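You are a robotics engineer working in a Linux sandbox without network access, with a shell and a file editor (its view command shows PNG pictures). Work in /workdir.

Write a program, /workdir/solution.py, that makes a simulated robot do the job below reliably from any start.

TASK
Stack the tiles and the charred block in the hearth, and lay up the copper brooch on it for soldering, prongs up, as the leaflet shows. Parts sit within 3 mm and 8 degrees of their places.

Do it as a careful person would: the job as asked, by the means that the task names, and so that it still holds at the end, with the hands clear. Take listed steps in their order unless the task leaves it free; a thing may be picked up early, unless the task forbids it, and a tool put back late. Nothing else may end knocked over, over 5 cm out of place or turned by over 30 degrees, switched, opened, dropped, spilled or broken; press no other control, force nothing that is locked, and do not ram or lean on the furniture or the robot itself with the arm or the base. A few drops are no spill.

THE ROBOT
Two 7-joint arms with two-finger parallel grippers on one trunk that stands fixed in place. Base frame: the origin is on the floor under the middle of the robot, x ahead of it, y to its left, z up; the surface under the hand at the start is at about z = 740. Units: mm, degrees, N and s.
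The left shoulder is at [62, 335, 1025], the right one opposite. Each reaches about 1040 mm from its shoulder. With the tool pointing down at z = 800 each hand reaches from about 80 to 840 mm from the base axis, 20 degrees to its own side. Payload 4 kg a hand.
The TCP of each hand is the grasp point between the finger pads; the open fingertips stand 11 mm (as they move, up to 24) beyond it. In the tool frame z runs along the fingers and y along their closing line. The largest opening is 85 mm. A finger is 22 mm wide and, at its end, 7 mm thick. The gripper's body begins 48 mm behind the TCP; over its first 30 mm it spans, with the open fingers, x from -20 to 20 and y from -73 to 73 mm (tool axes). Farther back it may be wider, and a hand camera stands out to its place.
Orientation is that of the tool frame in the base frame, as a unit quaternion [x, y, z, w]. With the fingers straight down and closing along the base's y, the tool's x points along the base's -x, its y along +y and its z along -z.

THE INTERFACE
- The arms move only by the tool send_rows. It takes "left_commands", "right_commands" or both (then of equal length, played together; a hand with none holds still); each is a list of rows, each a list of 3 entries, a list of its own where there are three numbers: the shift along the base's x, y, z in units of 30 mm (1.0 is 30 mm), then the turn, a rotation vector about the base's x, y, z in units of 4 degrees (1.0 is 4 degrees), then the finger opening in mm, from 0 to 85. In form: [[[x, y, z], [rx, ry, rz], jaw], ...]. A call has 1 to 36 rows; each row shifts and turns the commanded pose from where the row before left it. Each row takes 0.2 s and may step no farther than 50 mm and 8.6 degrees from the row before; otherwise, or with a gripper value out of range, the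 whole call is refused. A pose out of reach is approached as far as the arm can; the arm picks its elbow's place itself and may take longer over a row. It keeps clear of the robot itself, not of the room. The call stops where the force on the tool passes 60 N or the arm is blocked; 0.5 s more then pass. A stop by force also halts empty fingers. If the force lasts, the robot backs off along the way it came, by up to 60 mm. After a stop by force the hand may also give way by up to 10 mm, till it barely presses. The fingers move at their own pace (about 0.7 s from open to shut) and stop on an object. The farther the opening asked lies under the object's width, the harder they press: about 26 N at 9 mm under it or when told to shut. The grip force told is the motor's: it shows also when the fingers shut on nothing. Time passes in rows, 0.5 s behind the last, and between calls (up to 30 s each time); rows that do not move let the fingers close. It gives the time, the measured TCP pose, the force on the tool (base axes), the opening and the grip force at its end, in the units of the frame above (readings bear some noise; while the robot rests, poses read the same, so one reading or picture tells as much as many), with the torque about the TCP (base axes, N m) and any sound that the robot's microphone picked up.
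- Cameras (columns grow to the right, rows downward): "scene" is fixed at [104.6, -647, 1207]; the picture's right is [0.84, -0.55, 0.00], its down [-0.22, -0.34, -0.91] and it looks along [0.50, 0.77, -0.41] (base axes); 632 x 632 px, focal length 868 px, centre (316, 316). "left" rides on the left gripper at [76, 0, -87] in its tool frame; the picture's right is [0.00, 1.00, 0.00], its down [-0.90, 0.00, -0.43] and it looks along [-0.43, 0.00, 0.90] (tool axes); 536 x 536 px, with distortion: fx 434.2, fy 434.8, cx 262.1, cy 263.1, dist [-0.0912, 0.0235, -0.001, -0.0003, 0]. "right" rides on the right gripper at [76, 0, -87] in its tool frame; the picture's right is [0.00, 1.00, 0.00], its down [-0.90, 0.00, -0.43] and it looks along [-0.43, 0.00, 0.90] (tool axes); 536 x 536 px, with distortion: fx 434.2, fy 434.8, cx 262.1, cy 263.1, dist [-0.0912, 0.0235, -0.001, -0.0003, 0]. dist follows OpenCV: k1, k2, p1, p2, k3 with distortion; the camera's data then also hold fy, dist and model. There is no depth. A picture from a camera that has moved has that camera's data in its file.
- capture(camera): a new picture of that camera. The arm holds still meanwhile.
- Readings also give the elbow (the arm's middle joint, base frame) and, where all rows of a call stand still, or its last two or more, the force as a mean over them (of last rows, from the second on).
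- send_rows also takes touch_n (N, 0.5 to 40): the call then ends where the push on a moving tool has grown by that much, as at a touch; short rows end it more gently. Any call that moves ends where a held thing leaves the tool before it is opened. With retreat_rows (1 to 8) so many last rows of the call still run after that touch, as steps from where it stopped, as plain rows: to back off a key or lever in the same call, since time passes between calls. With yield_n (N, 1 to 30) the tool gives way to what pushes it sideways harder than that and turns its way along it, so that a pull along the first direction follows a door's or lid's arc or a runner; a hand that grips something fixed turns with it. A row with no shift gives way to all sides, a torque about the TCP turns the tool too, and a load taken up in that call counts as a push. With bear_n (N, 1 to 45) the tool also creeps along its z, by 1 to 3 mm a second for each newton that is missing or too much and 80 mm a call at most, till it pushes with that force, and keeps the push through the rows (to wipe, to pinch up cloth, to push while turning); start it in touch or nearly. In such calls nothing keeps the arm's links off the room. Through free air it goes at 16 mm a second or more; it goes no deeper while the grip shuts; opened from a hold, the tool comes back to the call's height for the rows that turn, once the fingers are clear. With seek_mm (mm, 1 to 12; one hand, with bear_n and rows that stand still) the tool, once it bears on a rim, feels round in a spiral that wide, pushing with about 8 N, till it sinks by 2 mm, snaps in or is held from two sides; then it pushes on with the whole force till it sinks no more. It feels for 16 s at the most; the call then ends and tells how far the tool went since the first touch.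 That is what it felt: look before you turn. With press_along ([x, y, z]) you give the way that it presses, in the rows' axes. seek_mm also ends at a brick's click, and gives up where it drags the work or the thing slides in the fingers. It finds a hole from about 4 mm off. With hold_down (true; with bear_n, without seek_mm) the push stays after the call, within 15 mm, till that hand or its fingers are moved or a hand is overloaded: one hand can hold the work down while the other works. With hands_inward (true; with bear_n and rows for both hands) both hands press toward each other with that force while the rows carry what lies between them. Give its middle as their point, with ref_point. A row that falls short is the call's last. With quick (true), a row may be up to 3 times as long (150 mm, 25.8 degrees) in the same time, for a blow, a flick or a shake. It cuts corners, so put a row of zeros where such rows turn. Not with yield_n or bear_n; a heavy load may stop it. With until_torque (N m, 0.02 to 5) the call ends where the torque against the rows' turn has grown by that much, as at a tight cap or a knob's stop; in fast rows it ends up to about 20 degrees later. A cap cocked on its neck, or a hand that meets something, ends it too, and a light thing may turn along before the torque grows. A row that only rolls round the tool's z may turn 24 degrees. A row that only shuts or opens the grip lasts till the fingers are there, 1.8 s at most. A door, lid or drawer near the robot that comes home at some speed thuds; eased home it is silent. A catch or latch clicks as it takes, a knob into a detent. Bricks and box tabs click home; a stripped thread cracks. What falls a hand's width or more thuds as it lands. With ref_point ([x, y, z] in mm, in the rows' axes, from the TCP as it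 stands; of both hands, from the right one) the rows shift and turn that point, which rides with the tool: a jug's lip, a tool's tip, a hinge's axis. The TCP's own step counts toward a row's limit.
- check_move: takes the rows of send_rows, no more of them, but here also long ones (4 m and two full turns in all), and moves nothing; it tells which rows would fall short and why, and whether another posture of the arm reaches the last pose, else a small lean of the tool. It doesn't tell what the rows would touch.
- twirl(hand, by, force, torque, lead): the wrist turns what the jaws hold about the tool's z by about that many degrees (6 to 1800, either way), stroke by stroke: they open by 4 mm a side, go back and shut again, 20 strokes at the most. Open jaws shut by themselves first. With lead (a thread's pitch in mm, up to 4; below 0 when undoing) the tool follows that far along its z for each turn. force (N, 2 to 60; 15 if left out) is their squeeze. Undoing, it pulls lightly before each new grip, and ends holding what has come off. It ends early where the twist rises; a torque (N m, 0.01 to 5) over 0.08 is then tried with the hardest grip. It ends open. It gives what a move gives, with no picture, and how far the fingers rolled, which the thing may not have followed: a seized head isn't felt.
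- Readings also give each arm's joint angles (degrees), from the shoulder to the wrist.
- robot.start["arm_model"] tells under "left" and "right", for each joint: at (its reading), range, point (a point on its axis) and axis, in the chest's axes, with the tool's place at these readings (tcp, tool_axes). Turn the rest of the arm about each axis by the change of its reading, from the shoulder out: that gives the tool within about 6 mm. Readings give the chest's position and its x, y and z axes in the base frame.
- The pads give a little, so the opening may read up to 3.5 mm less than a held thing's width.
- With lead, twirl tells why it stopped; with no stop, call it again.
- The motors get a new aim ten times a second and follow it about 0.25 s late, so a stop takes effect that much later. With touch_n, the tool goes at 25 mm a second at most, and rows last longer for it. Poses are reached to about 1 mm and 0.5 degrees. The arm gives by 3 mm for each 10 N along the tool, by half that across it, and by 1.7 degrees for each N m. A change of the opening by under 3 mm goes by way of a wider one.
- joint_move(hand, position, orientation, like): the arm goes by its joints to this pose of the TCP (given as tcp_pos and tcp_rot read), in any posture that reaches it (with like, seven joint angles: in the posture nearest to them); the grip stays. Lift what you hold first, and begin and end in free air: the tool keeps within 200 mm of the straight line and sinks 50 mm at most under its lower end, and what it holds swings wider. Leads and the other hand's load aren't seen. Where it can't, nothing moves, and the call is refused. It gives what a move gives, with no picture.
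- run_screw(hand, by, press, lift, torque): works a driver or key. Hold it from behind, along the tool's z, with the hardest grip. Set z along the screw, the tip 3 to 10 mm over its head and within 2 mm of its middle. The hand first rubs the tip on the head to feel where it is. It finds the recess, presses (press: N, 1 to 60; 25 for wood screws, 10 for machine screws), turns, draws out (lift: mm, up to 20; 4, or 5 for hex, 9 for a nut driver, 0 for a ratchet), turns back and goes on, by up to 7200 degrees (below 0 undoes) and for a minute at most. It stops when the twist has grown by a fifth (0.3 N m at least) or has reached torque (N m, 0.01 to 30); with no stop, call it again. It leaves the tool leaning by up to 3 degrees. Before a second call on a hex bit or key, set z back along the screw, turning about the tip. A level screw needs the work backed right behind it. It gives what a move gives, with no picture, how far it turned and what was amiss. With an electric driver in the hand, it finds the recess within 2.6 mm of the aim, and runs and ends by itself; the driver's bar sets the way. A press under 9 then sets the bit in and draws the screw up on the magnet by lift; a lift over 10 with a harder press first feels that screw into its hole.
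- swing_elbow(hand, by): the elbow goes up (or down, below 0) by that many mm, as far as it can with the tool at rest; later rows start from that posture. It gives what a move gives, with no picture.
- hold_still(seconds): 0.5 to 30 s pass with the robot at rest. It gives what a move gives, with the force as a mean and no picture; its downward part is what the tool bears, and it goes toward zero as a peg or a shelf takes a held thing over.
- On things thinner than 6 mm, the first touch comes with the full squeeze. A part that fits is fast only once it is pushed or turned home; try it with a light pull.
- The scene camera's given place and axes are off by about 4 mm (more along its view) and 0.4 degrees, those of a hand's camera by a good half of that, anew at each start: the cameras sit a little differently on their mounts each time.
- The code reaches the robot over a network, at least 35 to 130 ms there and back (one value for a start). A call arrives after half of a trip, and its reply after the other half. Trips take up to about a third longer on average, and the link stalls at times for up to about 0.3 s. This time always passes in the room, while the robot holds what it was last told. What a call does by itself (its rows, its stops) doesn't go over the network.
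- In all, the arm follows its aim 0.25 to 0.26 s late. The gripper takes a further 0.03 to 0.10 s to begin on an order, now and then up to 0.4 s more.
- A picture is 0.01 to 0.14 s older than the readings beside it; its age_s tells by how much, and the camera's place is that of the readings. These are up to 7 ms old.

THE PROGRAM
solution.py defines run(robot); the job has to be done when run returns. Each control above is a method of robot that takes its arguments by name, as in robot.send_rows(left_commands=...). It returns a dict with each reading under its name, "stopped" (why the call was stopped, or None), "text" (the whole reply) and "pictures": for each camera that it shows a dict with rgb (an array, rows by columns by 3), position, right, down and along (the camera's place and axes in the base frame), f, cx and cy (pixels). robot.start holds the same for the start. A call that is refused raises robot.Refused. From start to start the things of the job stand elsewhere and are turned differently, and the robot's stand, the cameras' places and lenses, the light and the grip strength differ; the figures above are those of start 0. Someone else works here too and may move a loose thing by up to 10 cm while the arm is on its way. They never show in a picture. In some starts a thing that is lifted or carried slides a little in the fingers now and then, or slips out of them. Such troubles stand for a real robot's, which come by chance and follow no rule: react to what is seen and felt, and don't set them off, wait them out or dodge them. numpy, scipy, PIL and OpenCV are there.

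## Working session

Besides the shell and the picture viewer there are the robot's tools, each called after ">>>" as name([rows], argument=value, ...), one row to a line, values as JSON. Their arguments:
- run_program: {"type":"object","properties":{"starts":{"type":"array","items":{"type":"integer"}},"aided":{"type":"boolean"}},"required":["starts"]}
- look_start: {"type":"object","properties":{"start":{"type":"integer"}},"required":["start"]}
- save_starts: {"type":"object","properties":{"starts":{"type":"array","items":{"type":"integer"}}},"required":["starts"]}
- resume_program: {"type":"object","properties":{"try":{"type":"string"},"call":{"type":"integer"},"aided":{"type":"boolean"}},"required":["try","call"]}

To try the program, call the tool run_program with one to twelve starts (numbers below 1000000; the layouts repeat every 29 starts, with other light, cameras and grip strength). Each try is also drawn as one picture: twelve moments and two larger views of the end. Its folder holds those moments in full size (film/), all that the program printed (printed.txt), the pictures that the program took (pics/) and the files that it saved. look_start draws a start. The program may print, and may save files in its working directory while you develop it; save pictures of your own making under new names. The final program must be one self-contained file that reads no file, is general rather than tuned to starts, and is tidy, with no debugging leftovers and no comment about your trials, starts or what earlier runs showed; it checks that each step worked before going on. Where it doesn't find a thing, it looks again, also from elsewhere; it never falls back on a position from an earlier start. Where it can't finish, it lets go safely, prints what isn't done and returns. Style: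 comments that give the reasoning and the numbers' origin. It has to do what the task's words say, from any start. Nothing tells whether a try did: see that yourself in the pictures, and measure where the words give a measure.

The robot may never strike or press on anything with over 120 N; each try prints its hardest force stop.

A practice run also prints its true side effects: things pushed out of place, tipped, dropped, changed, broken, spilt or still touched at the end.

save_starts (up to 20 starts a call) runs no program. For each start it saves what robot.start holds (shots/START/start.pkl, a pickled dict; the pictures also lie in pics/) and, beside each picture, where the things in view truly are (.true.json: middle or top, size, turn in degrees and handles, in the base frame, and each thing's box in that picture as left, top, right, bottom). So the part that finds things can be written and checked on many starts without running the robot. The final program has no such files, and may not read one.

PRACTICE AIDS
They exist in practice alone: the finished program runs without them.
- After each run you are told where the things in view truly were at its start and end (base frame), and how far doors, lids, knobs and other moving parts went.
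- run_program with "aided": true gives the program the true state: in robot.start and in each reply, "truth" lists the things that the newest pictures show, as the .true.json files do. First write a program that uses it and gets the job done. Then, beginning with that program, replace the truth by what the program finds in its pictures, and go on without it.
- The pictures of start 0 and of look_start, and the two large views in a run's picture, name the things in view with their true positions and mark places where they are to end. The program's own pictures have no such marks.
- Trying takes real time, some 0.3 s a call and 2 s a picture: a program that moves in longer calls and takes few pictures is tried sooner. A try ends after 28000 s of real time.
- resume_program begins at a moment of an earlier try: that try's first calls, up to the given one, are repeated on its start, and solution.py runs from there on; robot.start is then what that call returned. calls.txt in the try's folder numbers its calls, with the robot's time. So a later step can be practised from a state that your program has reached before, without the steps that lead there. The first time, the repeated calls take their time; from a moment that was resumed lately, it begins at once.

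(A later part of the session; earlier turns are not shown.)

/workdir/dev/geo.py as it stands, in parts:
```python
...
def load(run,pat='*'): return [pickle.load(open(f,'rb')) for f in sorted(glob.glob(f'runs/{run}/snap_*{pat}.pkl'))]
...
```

```bash
cd /workdir && cat dev/f3.py dev/f1.py dev/f2.py dev/mont.py dev/col.py; cat solution.py | head -80
```

```text
from edge import *; from mont import mont
import f1,f2
A=load('004_start0'); B=load('003_start0')
def prong(q,p):
    h,w,z1,z2,z3,z4,pc,pr,mb=[q[p+k] for k in('h','w','z1','z2','z3','z4','pc','pr','mb')]
    S=[Solid(False,h,(0,z1),inner=h-w,n=(6,6,2)),Solid(False,h,(z2,z3),inner=h-w,n=(6,6,1))]
    for x in(-1,1):
        for y in(-1,1): S.append(Solid(True,pr,(z1,z4),(x*pc,y*pc),n=(6,0,8),skip='ob'))
    for k in range(4): S.append(Solid(False,(w/2*.8,mb),(z1,z2),rz(90*k)[:2,0]*(h-w/2),90*k,n=(0,0,2),skip='otob'))
    return S
def sub(q,p): return {k[len(p):]:v for k,v in q.items() if k.startswith(p)}
def build(q,i):
    o=pics[i]['obj']
    if o=='H': return f1.hearth(sub(q,'H.'))
    if o=='P': return f2.plate(sub(q,'P.'))
    if o=='B': return [Solid(False,(q['B.hx'],q['B.hy']),(0,q['B.h']),n=(30,12,4))]+[Solid(True,q['B.pr'],(q['B.h'],q['B.pz']),(s*q['B.px'],0),n=(8,0,5),skip='ot') for s in(-1,1)]
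    if o=='T': return [Solid(False,(q['T.hx'],q['T.hy']),(0,q['T.h']),n=(12,24,3))]
    if o in 'SL': return prong(q,o+'.')
    if o=='U': return [Solid(True,q['U.ro'],(0,q['U.h']),inner=q['U.ri'],n=(24,0,8))]
def pose(i,q):
    o=pics[i]['obj']; return rz(q[o+'.a']),np.array([q[o+'.x'],q[o+'.y'],q['z']])
pics=[]
for o,n in (('H','hearth'),('P','plate'),('B','block'),('T','tile'),('S','small'),('L','large')):
    pics+=[dict(p,obj=o) for p in A if p['name']==n]
pics+=[dict(B[i],obj='H') for i in(8,9,10)]+[dict(B[i],obj='B') for i in(16,17)]+[dict(A[i],obj='P') for i in (20,21,32,33)]+[dict(B[i],obj='L') for i in(18,19)]
pics+=[dict(A[i],obj='U') for i in (25,26,27,28,29,30,31,32,33,34,35,36,37,38,39,40,41,42,43)]
par=dict(M0,z=740.,l0=1.05,l1=-1.64,l2=.48,l3=-.3,l5=-.19,r0=.6,r1=-1.9,r2=-.5,r3=-.3,r4=.6,r5=-.45,fs=0.,cx=0.,cy=0.)
for p,d in (('H.',dict(f1.par,x=660.45,y=70.3,bz=3.,ox=29.,oy=54.,ix=26.,iy=51.,rz=7.,w0=81.,w1=85.,c0=30.,c1=34.,wz=25.,bx=96.,by=68.,vx=84.5,vy=56.5)),('P.',dict(f2.par,x=502.1,y=-55.2,a=42.7,t=2.,pz=2.1,rz=6.,sz=6.,ro=8.1,so=7.5,si=6.5,ci=9.5)),
   ('B.',dict(x=671.,y=407.,a=90.,hx=80.,hy=29.,h=22.,pr=1.5,pz=30.,px=16.)),('T.',dict(x=531.,y=265.,a=-166.,hx=25.,hy=50.,h=15.)),
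   ('S.',dict(x=591.,y=-147.,a=103.,h=6.,w=1.2,z1=5.,z2=8.5,z3=12.,z4=17.,pc=5.2,pr=.9,mb=.6)),('L.',dict(x=574.,y=-258.,a=95.,h=9.,w=1.3,z1=8.,z2=13.5,z3=18.,z4=26.,pc=8.1,pr=1.,mb=.7)),('U.',dict(x=576.,y=-188.,a=0.,ro=6.5,ri=5.3,h=14.))):
    par.update({p+k:v for k,v in d.items() if k not in M0 and k!='z'})
def cam(c,i,q): c.f=c.f+q['fs']; c.c=c.c+[q['cx'],q['cy']]
PO=[o+'.'+k for o in 'HPBTSLU' for k in 'xya']
if __name__=='__main__':
    par,gc=bundle(pics,build,par,PO+list(M0)+['B.h'],pose,ws=(4,3,2.5,2),cam=cam)
    free=[k for k in par if k not in('z','fs','cx','cy')]
    par,gc=bundle(pics,build,par,free,pose,ws=(2.5,2,2,1.5,1.5),cam=cam)
    pickle.dump(par,open('dev/all.pkl','wb'))
    idx=lambda o,k:[i for i,p in enumerate(pics) if p['obj']==o][k]
    mont([draw(gc(i,par),build(par,i),*pose(i,par),crop=620) for i in(idx('H',8),idx('H',10),idx('B',4),idx('S',4),idx('L',4),idx('L',2))],'view/a.png',3)
    bundle(pics,build,par,free+['z','fs','cx','cy'],pose,ws=(1.5,1.5),cam=cam)
from edge import *; from mont import mont
H=load('004_start0','hearth')+load('003_start0','hearth')
def hearth(q):
    S=[Solid(False,(q['bx'],q['by']),(0,q['bz']),n=(30,24,0))]
    for s in(-1,1):
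        S.append(Solid(False,(q['ox'],q['oy']),(q['bz'],q['rz']),(s*q['px'],0),inner=(q['ix'],q['iy']),n=(10,20,0)))
        S.append(Solid(False,((q['w1']-q['w0'])/2,q['c1']),(q['bz'],q['wz']),(s*(q['w1']+q['w0'])/2,0),n=(0,14,4)))
        for t in(-1,1):
            S.append(Solid(False,((q['w0']-q['cx'])/2,(q['c1']-q['c0'])/2),(q['bz'],q['wz']),(s*(q['w0']+q['cx'])/2,t*(q['c1']+q['c0'])/2),n=(3,1,4)))
            S.append(Solid(True,q['vr'],(q['vz'],q['vz']),(s*q['vx'],t*q['vy']),n=(12,0,0)))
    return S
par=dict(M0,x=660,y=69,a=-90.,z=740.,bx=96.,by=68.,bz=3.,ox=29.,oy=55.,ix=26.,iy=52.,px=33.5,rz=7.,w0=81.5,w1=85.,c0=30.5,c1=34.,cx=71.,wz=26.,vr=4.,vz=3.5,vx=85.,vy=57.)
pose=lambda i,q:(rz(q['a']),np.array([q['x'],q['y'],q['z']]))
if __name__=='__main__':
    par,gc=bundle(H,hearth,par,['x','y','a']+list(M0),pose,ws=(10,8,6,4))
    free=[k for k in par if k!='z']
    par,gc=bundle(H,hearth,par,free,pose,ws=(5,4,3,3,2,2,2,1.5))
    pickle.dump(par,open('dev/hearth.pkl','wb'))
    mont([draw(gc(i,par),hearth(par),*pose(i,par),crop=800) for i in(1,3,8,10)],'view/a.png',2)
from edge import *; from mont import mont
H=load('004_start0','plate')
def plate(q,pads=False):
    S=[]
    for k in range(8):
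        a=22.5+45*k; at=q['R']*np.array([np.cos(np.radians(a)),np.sin(np.radians(a))])
        S.append(Solid(True,q['pr'],(q['pz'],q['pz']),at,n=(20,0,0)))
        S.append(Solid(True,q['lr'],(0,q['t']),at,n=(30,0,0)))
        sk='otitobibovivot' if pads else ''
        if k%2==0: S.append(Solid(True,q['ro'],(q['t'],q['rz']),at,inner=q['ri'],n=(24,0,1),skip=sk))
        else: S.append(Solid(False,q['so'],(q['t'],q['sz']),at,a,inner=q['si'],n=(6,6,1),skip=sk))
    S.append(Solid(True,q['dr'],(0,q['t']),n=(120,0,0)))
    S.append(Solid(False,q['co'],(q['t'],q['cz']),inner=q['ci'],n=(10,10,3),skip=sk))
    S.append(Solid(False,q['cp'],(q['pz'],q['pz']),n=(8,8,0)))
    for s in(-1,1): S.append(Solid(True,q['hr'],(q['t'],q['t']),(s*q['hx'],0),n=(12,0,0)))
    return S
par=dict(M0,x=502,y=-55,a=42.,z=740.,R=31.,pr=3.7,pz=1.6,lr=10.2,t=1.4,ro=7.9,ri=7.1,rz=5.5,so=7.4,si=6.6,sz=5.5,dr=26.,co=10.5,ci=9.6,cz=10.,cp=7.,hr=2.3,hx=16.)
par.update(r0=1.2,r1=-2.3,r2=-1,r4=.4)
pose=lambda i,q:(rz(q['a']),np.array([q['x'],q['y'],q['z']]))
Rm=[f'r{k}' for k in range(6)]
if __name__=='__main__':
    f=lambda q:plate(q,True)
    par,gc=bundle(H,f,par,['x','y','a']+Rm,pose,ws=(14,10,8,6,4))
    par,gc=bundle(H,f,par,['x','y','a','z','R','pr','pz','lr','t','dr','cp','hr','hx']+Rm,pose,ws=(4,3,3,2,2))
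    def cam(c,i,q): c.t=c.t+[q[f'dx{i}'],q[f'dy{i}'],q[f'dz{i}']]
    D=[f'd{a}{i}' for i in range(len(H)) for a in 'xyz']; par.update({k:0. for k in D})
    par,gc=bundle(H,f,par,D,pose,ws=(3,2,2),cam=cam)
    par,gc=bundle(H,plate,par,'R pr pz lr t ro ri rz so si sz dr co ci cz cp hr hx'.split(),pose,ws=(2,1.5,1.5,1.5,1.5,1.5),cam=cam)
    pickle.dump(par,open('dev/plate.pkl','wb'))
    mont([draw(gc(i,par),plate(par),*pose(i,par),crop=900) for i in(1,5)],'view/a.png',2)
import sys, cv2, numpy as np
def mont(files, out, cols=3, size=None, labels=None):
    ims=[cv2.imread(f) if isinstance(f,str) else f for f in files]
    if size: ims=[cv2.resize(i,(size,int(size*i.shape[0]/i.shape[1])),interpolation=cv2.INTER_AREA if size<i.shape[1] else cv2.INTER_CUBIC) for i in ims]
    h=max(i.shape[0] for i in ims); w=max(i.shape[1] for i in ims)
    rows=(len(ims)+cols-1)//cols
    M=np.zeros((rows*h,cols*w,3),np.uint8)
    for k,i in enumerate(ims):
        r,c=divmod(k,cols); M[r*h:r*h+i.shape[0],c*w:c*w+i.shape[1]]=i
        if labels: cv2.putText(M,str(labels[k]),(c*w+4,r*h+16),0,0.55,(0,255,255),2)
    cv2.imwrite(out,M)
if __name__=='__main__':
    mont(sys.argv[4:],sys.argv[1],int(sys.argv[2]),int(sys.argv[3]) or None,[f.split('/')[-1][:-4] for f in sys.argv[4:]])
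from edge import *; from mont import mont
out=[]
for i,h in((2,'left'),(8,'right'),(18,'left'),(26,'right'),(16,'left')):
    d=pickle.load(open(f'shots/{i}/start.pkl','rb')); rgb=d['pictures'][h]['rgb']
    l=np.log(cv2.GaussianBlur(rgb.astype(np.float32),(0,0),.8)+6); ok=FING==0
    a=l[...,0]-l[...,1]; b=l[...,1]-l[...,2]; L=l[...,1]
    a-=np.median(a[:330]); b-=np.median(b[:330]); L=L-np.median(L[:330])
    cm=lambda v,lo,hi: cv2.applyColorMap(np.clip((v-lo)/(hi-lo)*255,0,255).astype(np.uint8),cv2.COLORMAP_TURBO)
    out.append([rgb[:,:,::-1],cm(a,-.1,.7),cm(b,-.2,1.),cm(L,-1.2,.8)])
mont([o[k] for k in range(4) for o in out],'view/a.png',5,380)
ims=[]
for i in(1,21,5):
    d=pickle.load(open(f'shots/{i}/start.pkl','rb')); c=Cam(d['pictures']['scene']); t=np.array(d['right_tcp_pos'])
    for ax in((0,) if i==5 else (1,) if i==1 else (0,)):
        U,V=np.meshgrid(np.arange(-130,130,.5),np.arange(300,-40,-.5)); P=np.stack([t[0]-U*(ax==0),t[1]+U*(ax==1),t[2]+V],-1); m=c.proj(P).astype(np.float32)
        im=cv2.remap(c.rgb,m[...,0],m[...,1],cv2.INTER_CUBIC)[:,:,::-1]; im=(255*(im/255.)**.6).astype(np.uint8).copy()
        for u in range(-120,130,20):
            cv2.putText(im,str(u),(2*(u+130)-10,12),0,.35,(0,0,255))
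            for v in range(-40,300,20): cv2.circle(im,(2*(u+130),2*(300-v)),1,(0,255,255),-1); cv2.putText(im,str(v),(0,2*(300-v)),0,.35,(0,0,255))
        ims.append(im)
mont(ims,'view/b.png',3)
import numpy as np, cv2, pickle, json
from scipy.spatial.transform import Rotation as Rot
DOWN=Rot.from_quat([0,1,0,0])
def ori(yaw=0,pitch=0):
    return Rot.from_euler('z',yaw,degrees=True)*Rot.from_euler('y',-pitch,degrees=True)*DOWN
class Bot:
    def __init__(s,robot):
        s.r=robot; s.last=robot.start; s.jaw={h:min(85,robot.start[h+'_width']) for h in('left','right')}; s.n=0; s.log=[]
    def pose(s,h): return np.array(s.last[h+'_tcp_pos']),Rot.from_quat(s.last[h+'_tcp_rot'])
    def go(s,h,p=None,R=None,jaw=None,step=45,**kw):
        p0,R0=s.pose(h)
        p=p0 if p is None else np.array(p,float); R=R0 if R is None else R
        if jaw is not None: s.jaw[h]=jaw
        d=p-p0; rv=(R*R0.inv()).as_rotvec(degrees=True)
        n=int(max(1,np.ceil(np.linalg.norm(d)/step),np.ceil(np.linalg.norm(rv)/8)))
        rows=[[list(d/n/30),list(rv/n/4),s.jaw[h]]]*n
        for i in range(0,n,36):
            s.last=s.r.send_rows(**{h+'_commands':rows[i:i+36]},**kw)
        p1,R1=s.pose(h)
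        print(h,'go',p.round(1),'err',(p1-p).round(1),(R1*R.inv()).as_rotvec(degrees=True).round(2),s.last['stopped'],'F',s.last[h+'_contact_force'],'w',s.last[h+'_width'],s.last[h+'_grip_force'],'J',s.last[h+'_joint angles'],'t',s.last['t'],list(s.last.get('pictures',{})))
        return s.last
    def snap(s,h,name):
        r=s.r.capture(camera=h); pic=r['pictures'][h]
        d=dict(pic); d['name']=name; d['hand']=h; d['truth']=r.get('truth')
        d['reading']={k:v for k,v in r.items() if k not in('pictures','text','truth')}
        d['last']={k:v for k,v in s.last.items() if k not in('pictures','text','truth')}
        pickle.dump(d,open(f'snap_{s.n:03d}_{name}.pkl','wb')); cv2.imwrite(f'snap_{s.n:03d}_{name}.png',pic['rgb'][:,:,::-1]); s.n+=1
        return r
np.set_printoptions(suppress=True,precision=2,linewidth=200)
def run(robot):
    b=Bot(robot); h='left'; log=[]
    def step(d,n=1,pad=0,tag='',**kw):
        b.last=robot.send_rows(left_commands=[[list(np.array(d)/30/n),[0,0,0],b.jaw[h]]]*n+[[[0,0,0],[0,0,0],b.jaw[h]]]*pad,**kw)
        log.append((tag,list(map(float,d)),b.last['left_tcp_pos'],b.last['t'],b.last['left_joint angles']))
    b.go(h,[650,90,850],ori(60),jaw=12)
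    for i in range(20): step((0,0,0),tag='zero')
    for i in range(6):
        b.last=robot.hold_still(seconds=1); log.append(('hold',[0,0,0],b.last['left_tcp_pos'],b.last['t'],b.last['left_joint angles']))
    for i in range(20): step((0,0,.5*(-1)**i),tag='z.5')
    for i in range(20): step((0,0,2*(-1)**i),tag='z2')
    for i in range(20): step((0,0,2*(-1)**i),n=4,tag='z2n4')
    for i in range(20): step((0,0,2*(-1)**i),n=1,pad=4,tag='z2pad')
    for i in range(20): step((0,0,2*(-1)**i),n=2,tag='z2touch',touch_n=1)
    for i in range(20): step((0,0,-.3),tag='z-.3')
    for i in range(30): step((.2 if i<15 else -.2,0,0),tag='x.2')
    for i in range(10): step((0,0,0),n=8,tag='zero8')
    pickle.dump(log,open('log.pkl','wb'))
```

View /workdir/start0/pics/000_scene.png

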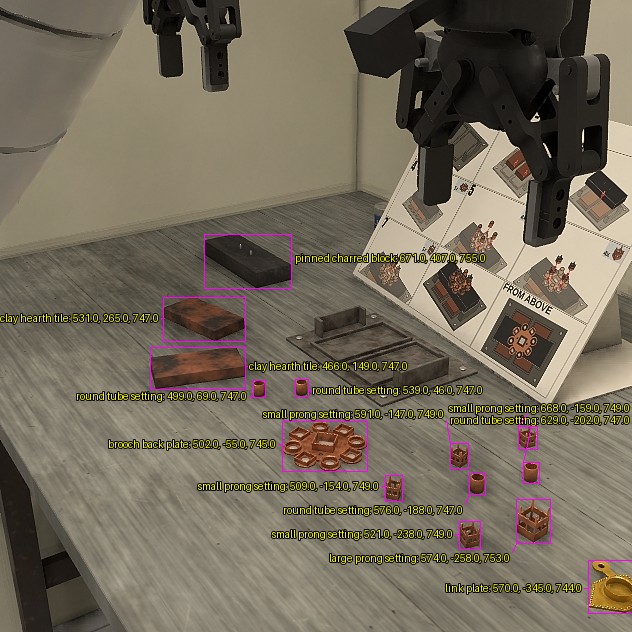

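View /workdir/start0/pics/000_left.png

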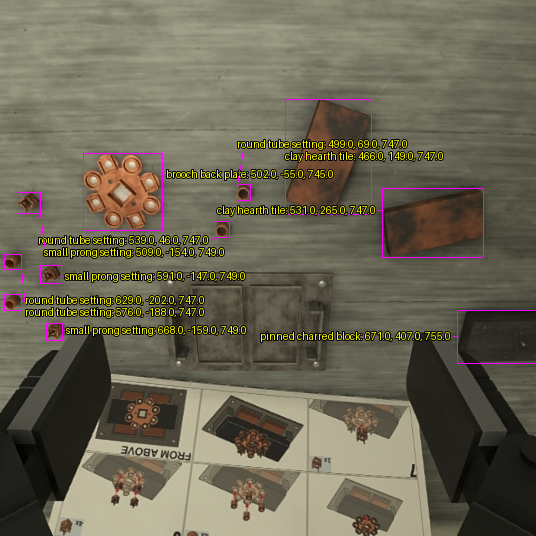

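```bash
cd /workdir && cat dev/lay.py; python dev/lay.py | head -60; python -c "
import pickle
p=pickle.load(open('dev/all.pkl','rb'))
print({k:round(float(v),2) for k,v in p.items()})
d=pickle.load(open('shots/0/start.pkl','rb'))
print(d.keys()); print(d['arm_model']['left']); print(d['pictures']['left'].keys())
"; cat shots/0/pics/000_left.true.json | head -50
```

```text
from edge import *; from mont import mont
import json
out=[]
for i in range(29):
    d=pickle.load(open(f'shots/{i}/start.pkl','rb'))
    k=.36; half=(520,330); U,V=np.meshgrid(np.arange(-half[0],half[0],1/k),np.arange(half[1],-half[1],-1/k))
    P=np.stack([680+V,60-U,740+0*U],-1); im=np.zeros(U.shape+(3,),np.uint8)
    for h in('scene','right','left'):
        c=Cam(d['pictures'][h]); m=c.proj(P).astype(np.float32); q=(P-c.t)@c.R
        ok=(m>0).all(-1)&(m<c.rgb.shape[0]-1).all(-1)&(q[...,2]>0)&(np.hypot(q[...,0],q[...,1])<1.5*q[...,2])
        if h!='scene': ok&=cv2.remap(FING,m[...,0],m[...,1],cv2.INTER_NEAREST)==0
        im[ok]=cv2.remap(cv2.GaussianBlur(c.rgb,(0,0),1),m[...,0],m[...,1],cv2.INTER_LINEAR)[ok][:,::-1]
    for y,col in((335,(0,255,0)),(-335,(255,100,0))): cv2.circle(im,(int((60-y+half[0])*k),int((680+half[1]-62)*k)),int(720*k),col,1)
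    for t in json.load(open(f'shots/{i}/pics/000_scene.true.json'))['things']:
        if 'link' in t['name'] or 'pend' in t['name']: continue
        cv2.circle(im,(int((60-t['centre'][1]+half[0])*k),int((680+half[1]-t['centre'][0])*k)),4,(0,255,255),1)
    out.append(im)
mont(out,'view/a.png',5,None,list(range(29)))
{'l0': 1.09, 'l1': -0.9, 'l2': 0.56, 'l3': -0.28, 'l4': -0.02, 'l5': -0.25, 'r0': 1.1, 'r1': -0.01, 'r2': -0.97, 'r3': 0.28, 'r4': 0.43, 'r5': -0.1, 'z': 740.0, 'fs': 0.0, 'cx': 0.0, 'cy': 0.0, 'H.x': 660.54, 'H.y': 70.34, 'H.a': -89.93, 'H.bx': 95.76, 'H.by': 67.74, 'H.bz': 4.04, 'H.ox': 28.44, 'H.oy': 54.76, 'H.ix': 26.52, 'H.iy': 51.5, 'H.px': 33.0, 'H.rz': 8.23, 'H.w0': 81.37, 'H.w1': 84.89, 'H.c0': 30.22, 'H.c1': 33.74, 'H.cx': 70.52, 'H.wz': 26.52, 'H.vr': 3.72, 'H.vz': 5.61, 'H.vx': 84.2, 'H.vy': 56.14, 'P.x': 502.16, 'P.y': -55.23, 'P.a': 42.36, 'P.R': 30.98, 'P.pr': 3.77, 'P.pz': 2.19, 'P.lr': 10.21, 'P.t': 2.15, 'P.ro': 8.15, 'P.ri': 6.79, 'P.rz': 5.77, 'P.so': 7.52, 'P.si': 6.5, 'P.sz': 6.0, 'P.dr': 25.96, 'P.co': 10.61, 'P.ci': 9.5, 'P.cz': 10.06, 'P.cp': 6.9, 'P.hr': 2.25, 'P.hx': 15.98, 'B.x': 671.87, 'B.y': 407.92, 'B.a': 90.26, 'B.hx': 79.81, 'B.hy': 28.65, 'B.h': 23.5, 'B.pr': 1.41, 'B.pz': 30.0, 'B.px': 16.01, 'T.x': 531.64, 'T.y': 265.33, 'T.a': -166.17, 'T.hx': 24.57, 'T.hy': 49.79, 'T.h': 14.68, 'S.x': 591.99, 'S.y': -146.96, 'S.a': 102.7, 'S.h': 5.95, 'S.w': 0.85, 'S.z1': 5.33, 'S.z2': 9.47, 'S.z3': 12.58, 'S.z4': 16.65, 'S.pc': 4.93, 'S.pr': 0.97, 'S.mb': 0.83, 'L.x': 574.12, 'L.y': -257.51, 'L.a': 95.68, 'L.h': 8.97, 'L.w': 0.94, 'L.z1': 8.25, 'L.z2': 14.23, 'L.z3': 19.06, 'L.z4': 26.2, 'L.pc': 8.01, 'L.pr': 0.95, 'L.mb': 0.84, 'U.x': 576.84, 'U.y': -187.65, 'U.a': 0.01, 'U.ro': 6.05, 'U.ri': 5.2, 'U.h': 14.45}
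dict_keys(['stopped', 'text', 't', 'left_tcp_pos', 'left_tcp_rot', 'left_contact_force', 'left_ft_torque', 'left_width', 'left_grip_force', 'left_joint angles', 'left_elbow', 'right_tcp_pos', 'right_tcp_rot', 'right_contact_force', 'right_ft_torque', 'right_width', 'right_grip_force', 'right_joint angles', 'right_elbow', 'chest position', 'chest axes', 'pictures', 'arm_model'])
{'at': [18.54, 21.96, -20.34, 74.09, 7.49, 85.21, 141.86], 'range': [[-175.0, 175.0], [-126.0, 126.0], [-175.0, 175.0], [2.0, 145.0], [-175.0, 175.0], [-117.0, 117.0], [-175.0, 175.0]], 'point': [[60.0, 330.0, -128.4], [61.7, 335.1, 0.0], [138.3, 316.1, 195.1], [209.1, 286.1, 391.1], [368.6, 152.8, 374.6], [451.5, 87.4, 365.8], [451.4, 87.3, 198.3]], 'axis': [[0.0, 0.0, -1.0], [0.318, 0.9481, 0.0], [0.3545, -0.1189, 0.9274], [0.6039, 0.7864, -0.13], [0.7837, -0.6155, -0.083], [0.6177, 0.7865, 0.0], [0.0003, -0.0003, -1.0]], 'slides': [False, False, False, False, False, False, False], 'tcp': [451.5, 87.2, 56.3], 'tool_axes': [[-1.0, 0.0002, -0.0003], [0.0002, 1.0, -0.0003], [0.0003, -0.0003, -1.0]]}
dict_keys(['position', 'right', 'down', 'along', 'f', 'cx', 'cy', 'fy', 'dist', 'model', 'age_s', 'rgb'])
{"time_s": 0.0, "things": [{"name": "clay hearth tile", "centre": [466.0, 149.0, 747.0], "size": [50.0, 100.0, 15.0], "yaw": 73.0, "tilt": 0, "foot_top_z": [740.0, 755.0], "box": [285, 99, 371, 214]}, {"name": "clay hearth tile", "centre": [531.0, 265.0, 747.0], "size": [50.0, 100.0, 15.0], "yaw": -166.0, "tilt": 0, "foot_top_z": [740.0, 755.0], "box": [382, 188, 483, 257]}, {"name": "pinned charred block", "centre": [671.0, 407.0, 755.0], "size": [160.0, 58.0, 31.0], "yaw": 90.0, "tilt": 0, "foot_top_z": [740.0, 771.0], "box": [457, 310, 544, 363]}, {"name": "brooch back plate", "centre": [502.0, -55.0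, 745.0], "size": [78.0, 78.0, 10.0], "yaw": 42.0, "tilt": 0, "foot_top_z": [740.0, 750.0], "box": [83, 153, 162, 230]}, {"name": "round tube setting", "centre": [539.0, 46.0, 747.0], "size": [13.0, 13.0, 14.0], "yaw": -105.0, "tilt": 0, "foot_top_z": [740.0, 754.0], "box": [215, 221, 229, 237]}, {"name": "small prong setting", "centre": [521.0, -238.0, 749.0], "size": [12.0, 12.0, 17.0], "yaw": 74.0, "tilt": 0, "foot_top_z": [740.0, 757.0]}, {"name": "round tube setting", "centre": [629.0, -202.0, 747.0], "size": [13.0, 13.0, 14.0], "yaw": 156.0, "tilt": 0, "foot_top_z": [740.0, 754.0], "box": [4, 294, 21, 310]}, {"name": "small prong setting", "centre": [668.0, -159.0, 749.0], "size": [12.0, 12.0, 17.0], "yaw": 79.0, "tilt": 0, "foot_top_z": [740.0, 757.0], "box": [46, 323, 62, 340]}, {"name": "round tube setting", "centre": [499.0, 69.0, 747.0], "size": [13.0, 13.0, 14.0], "yaw": -129.0, "tilt": 0, "foot_top_z": [740.0, 754.0], "box": [237, 184, 250, 200]}, {"name": "small prong setting", "centre": [509.0, -154.0, 749.0], "size": [12.0, 12.0, 17.0], "yaw": -142.0, "tilt": 0, "foot_top_z": [740.0, 757.0], "box": [17, 192, 40, 213]}, {"name": "round tube setting", "centre": [576.0, -188.0, 747.0], "size": [13.0, 13.0, 14.0], "yaw": -136.0, "tilt": 0, "foot_top_z": [740.0, 754.0], "box": [4, 254, 21, 269]}, {"name": "small prong setting", "centre": [591.0, -147.0, 749.0], "size": [12.0, 12.0, 17.0], "yaw": 103.0, "tilt": 0, "foot_top_z": [740.0, 757.0], "box": [40, 265, 61, 283]}, {"name": "large prong setting", "centre": [574.0, -258.0, 753.0], "size": [18.0, 18.0, 26.0], "yaw": 95.0, "tilt": 0, "foot_top_z": [740.0, 766.0]}, {"name": "link plate", "centre": [570.0, -345.0, 744.0], "size": [66.0, 50.0, 8.0], "yaw": -96.0, "tilt": 0, "foot_top_z": [740.0, 748.0]}, {"name":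 "link plate", "centre": [655.0, -336.0, 744.0], "size": [66.0, 50.0, 8.0], "yaw": -85.0, "tilt": 0, "foot_top_z": [740.0, 748.0]}, {"name": "long pendant plate", "centre": [612.0, -434.0, 745.0], "size": [66.0, 86.0, 11.0], "yaw": -86.0, "tilt": 0, "foot_top_z": [740.0, 751.0]}]}
```

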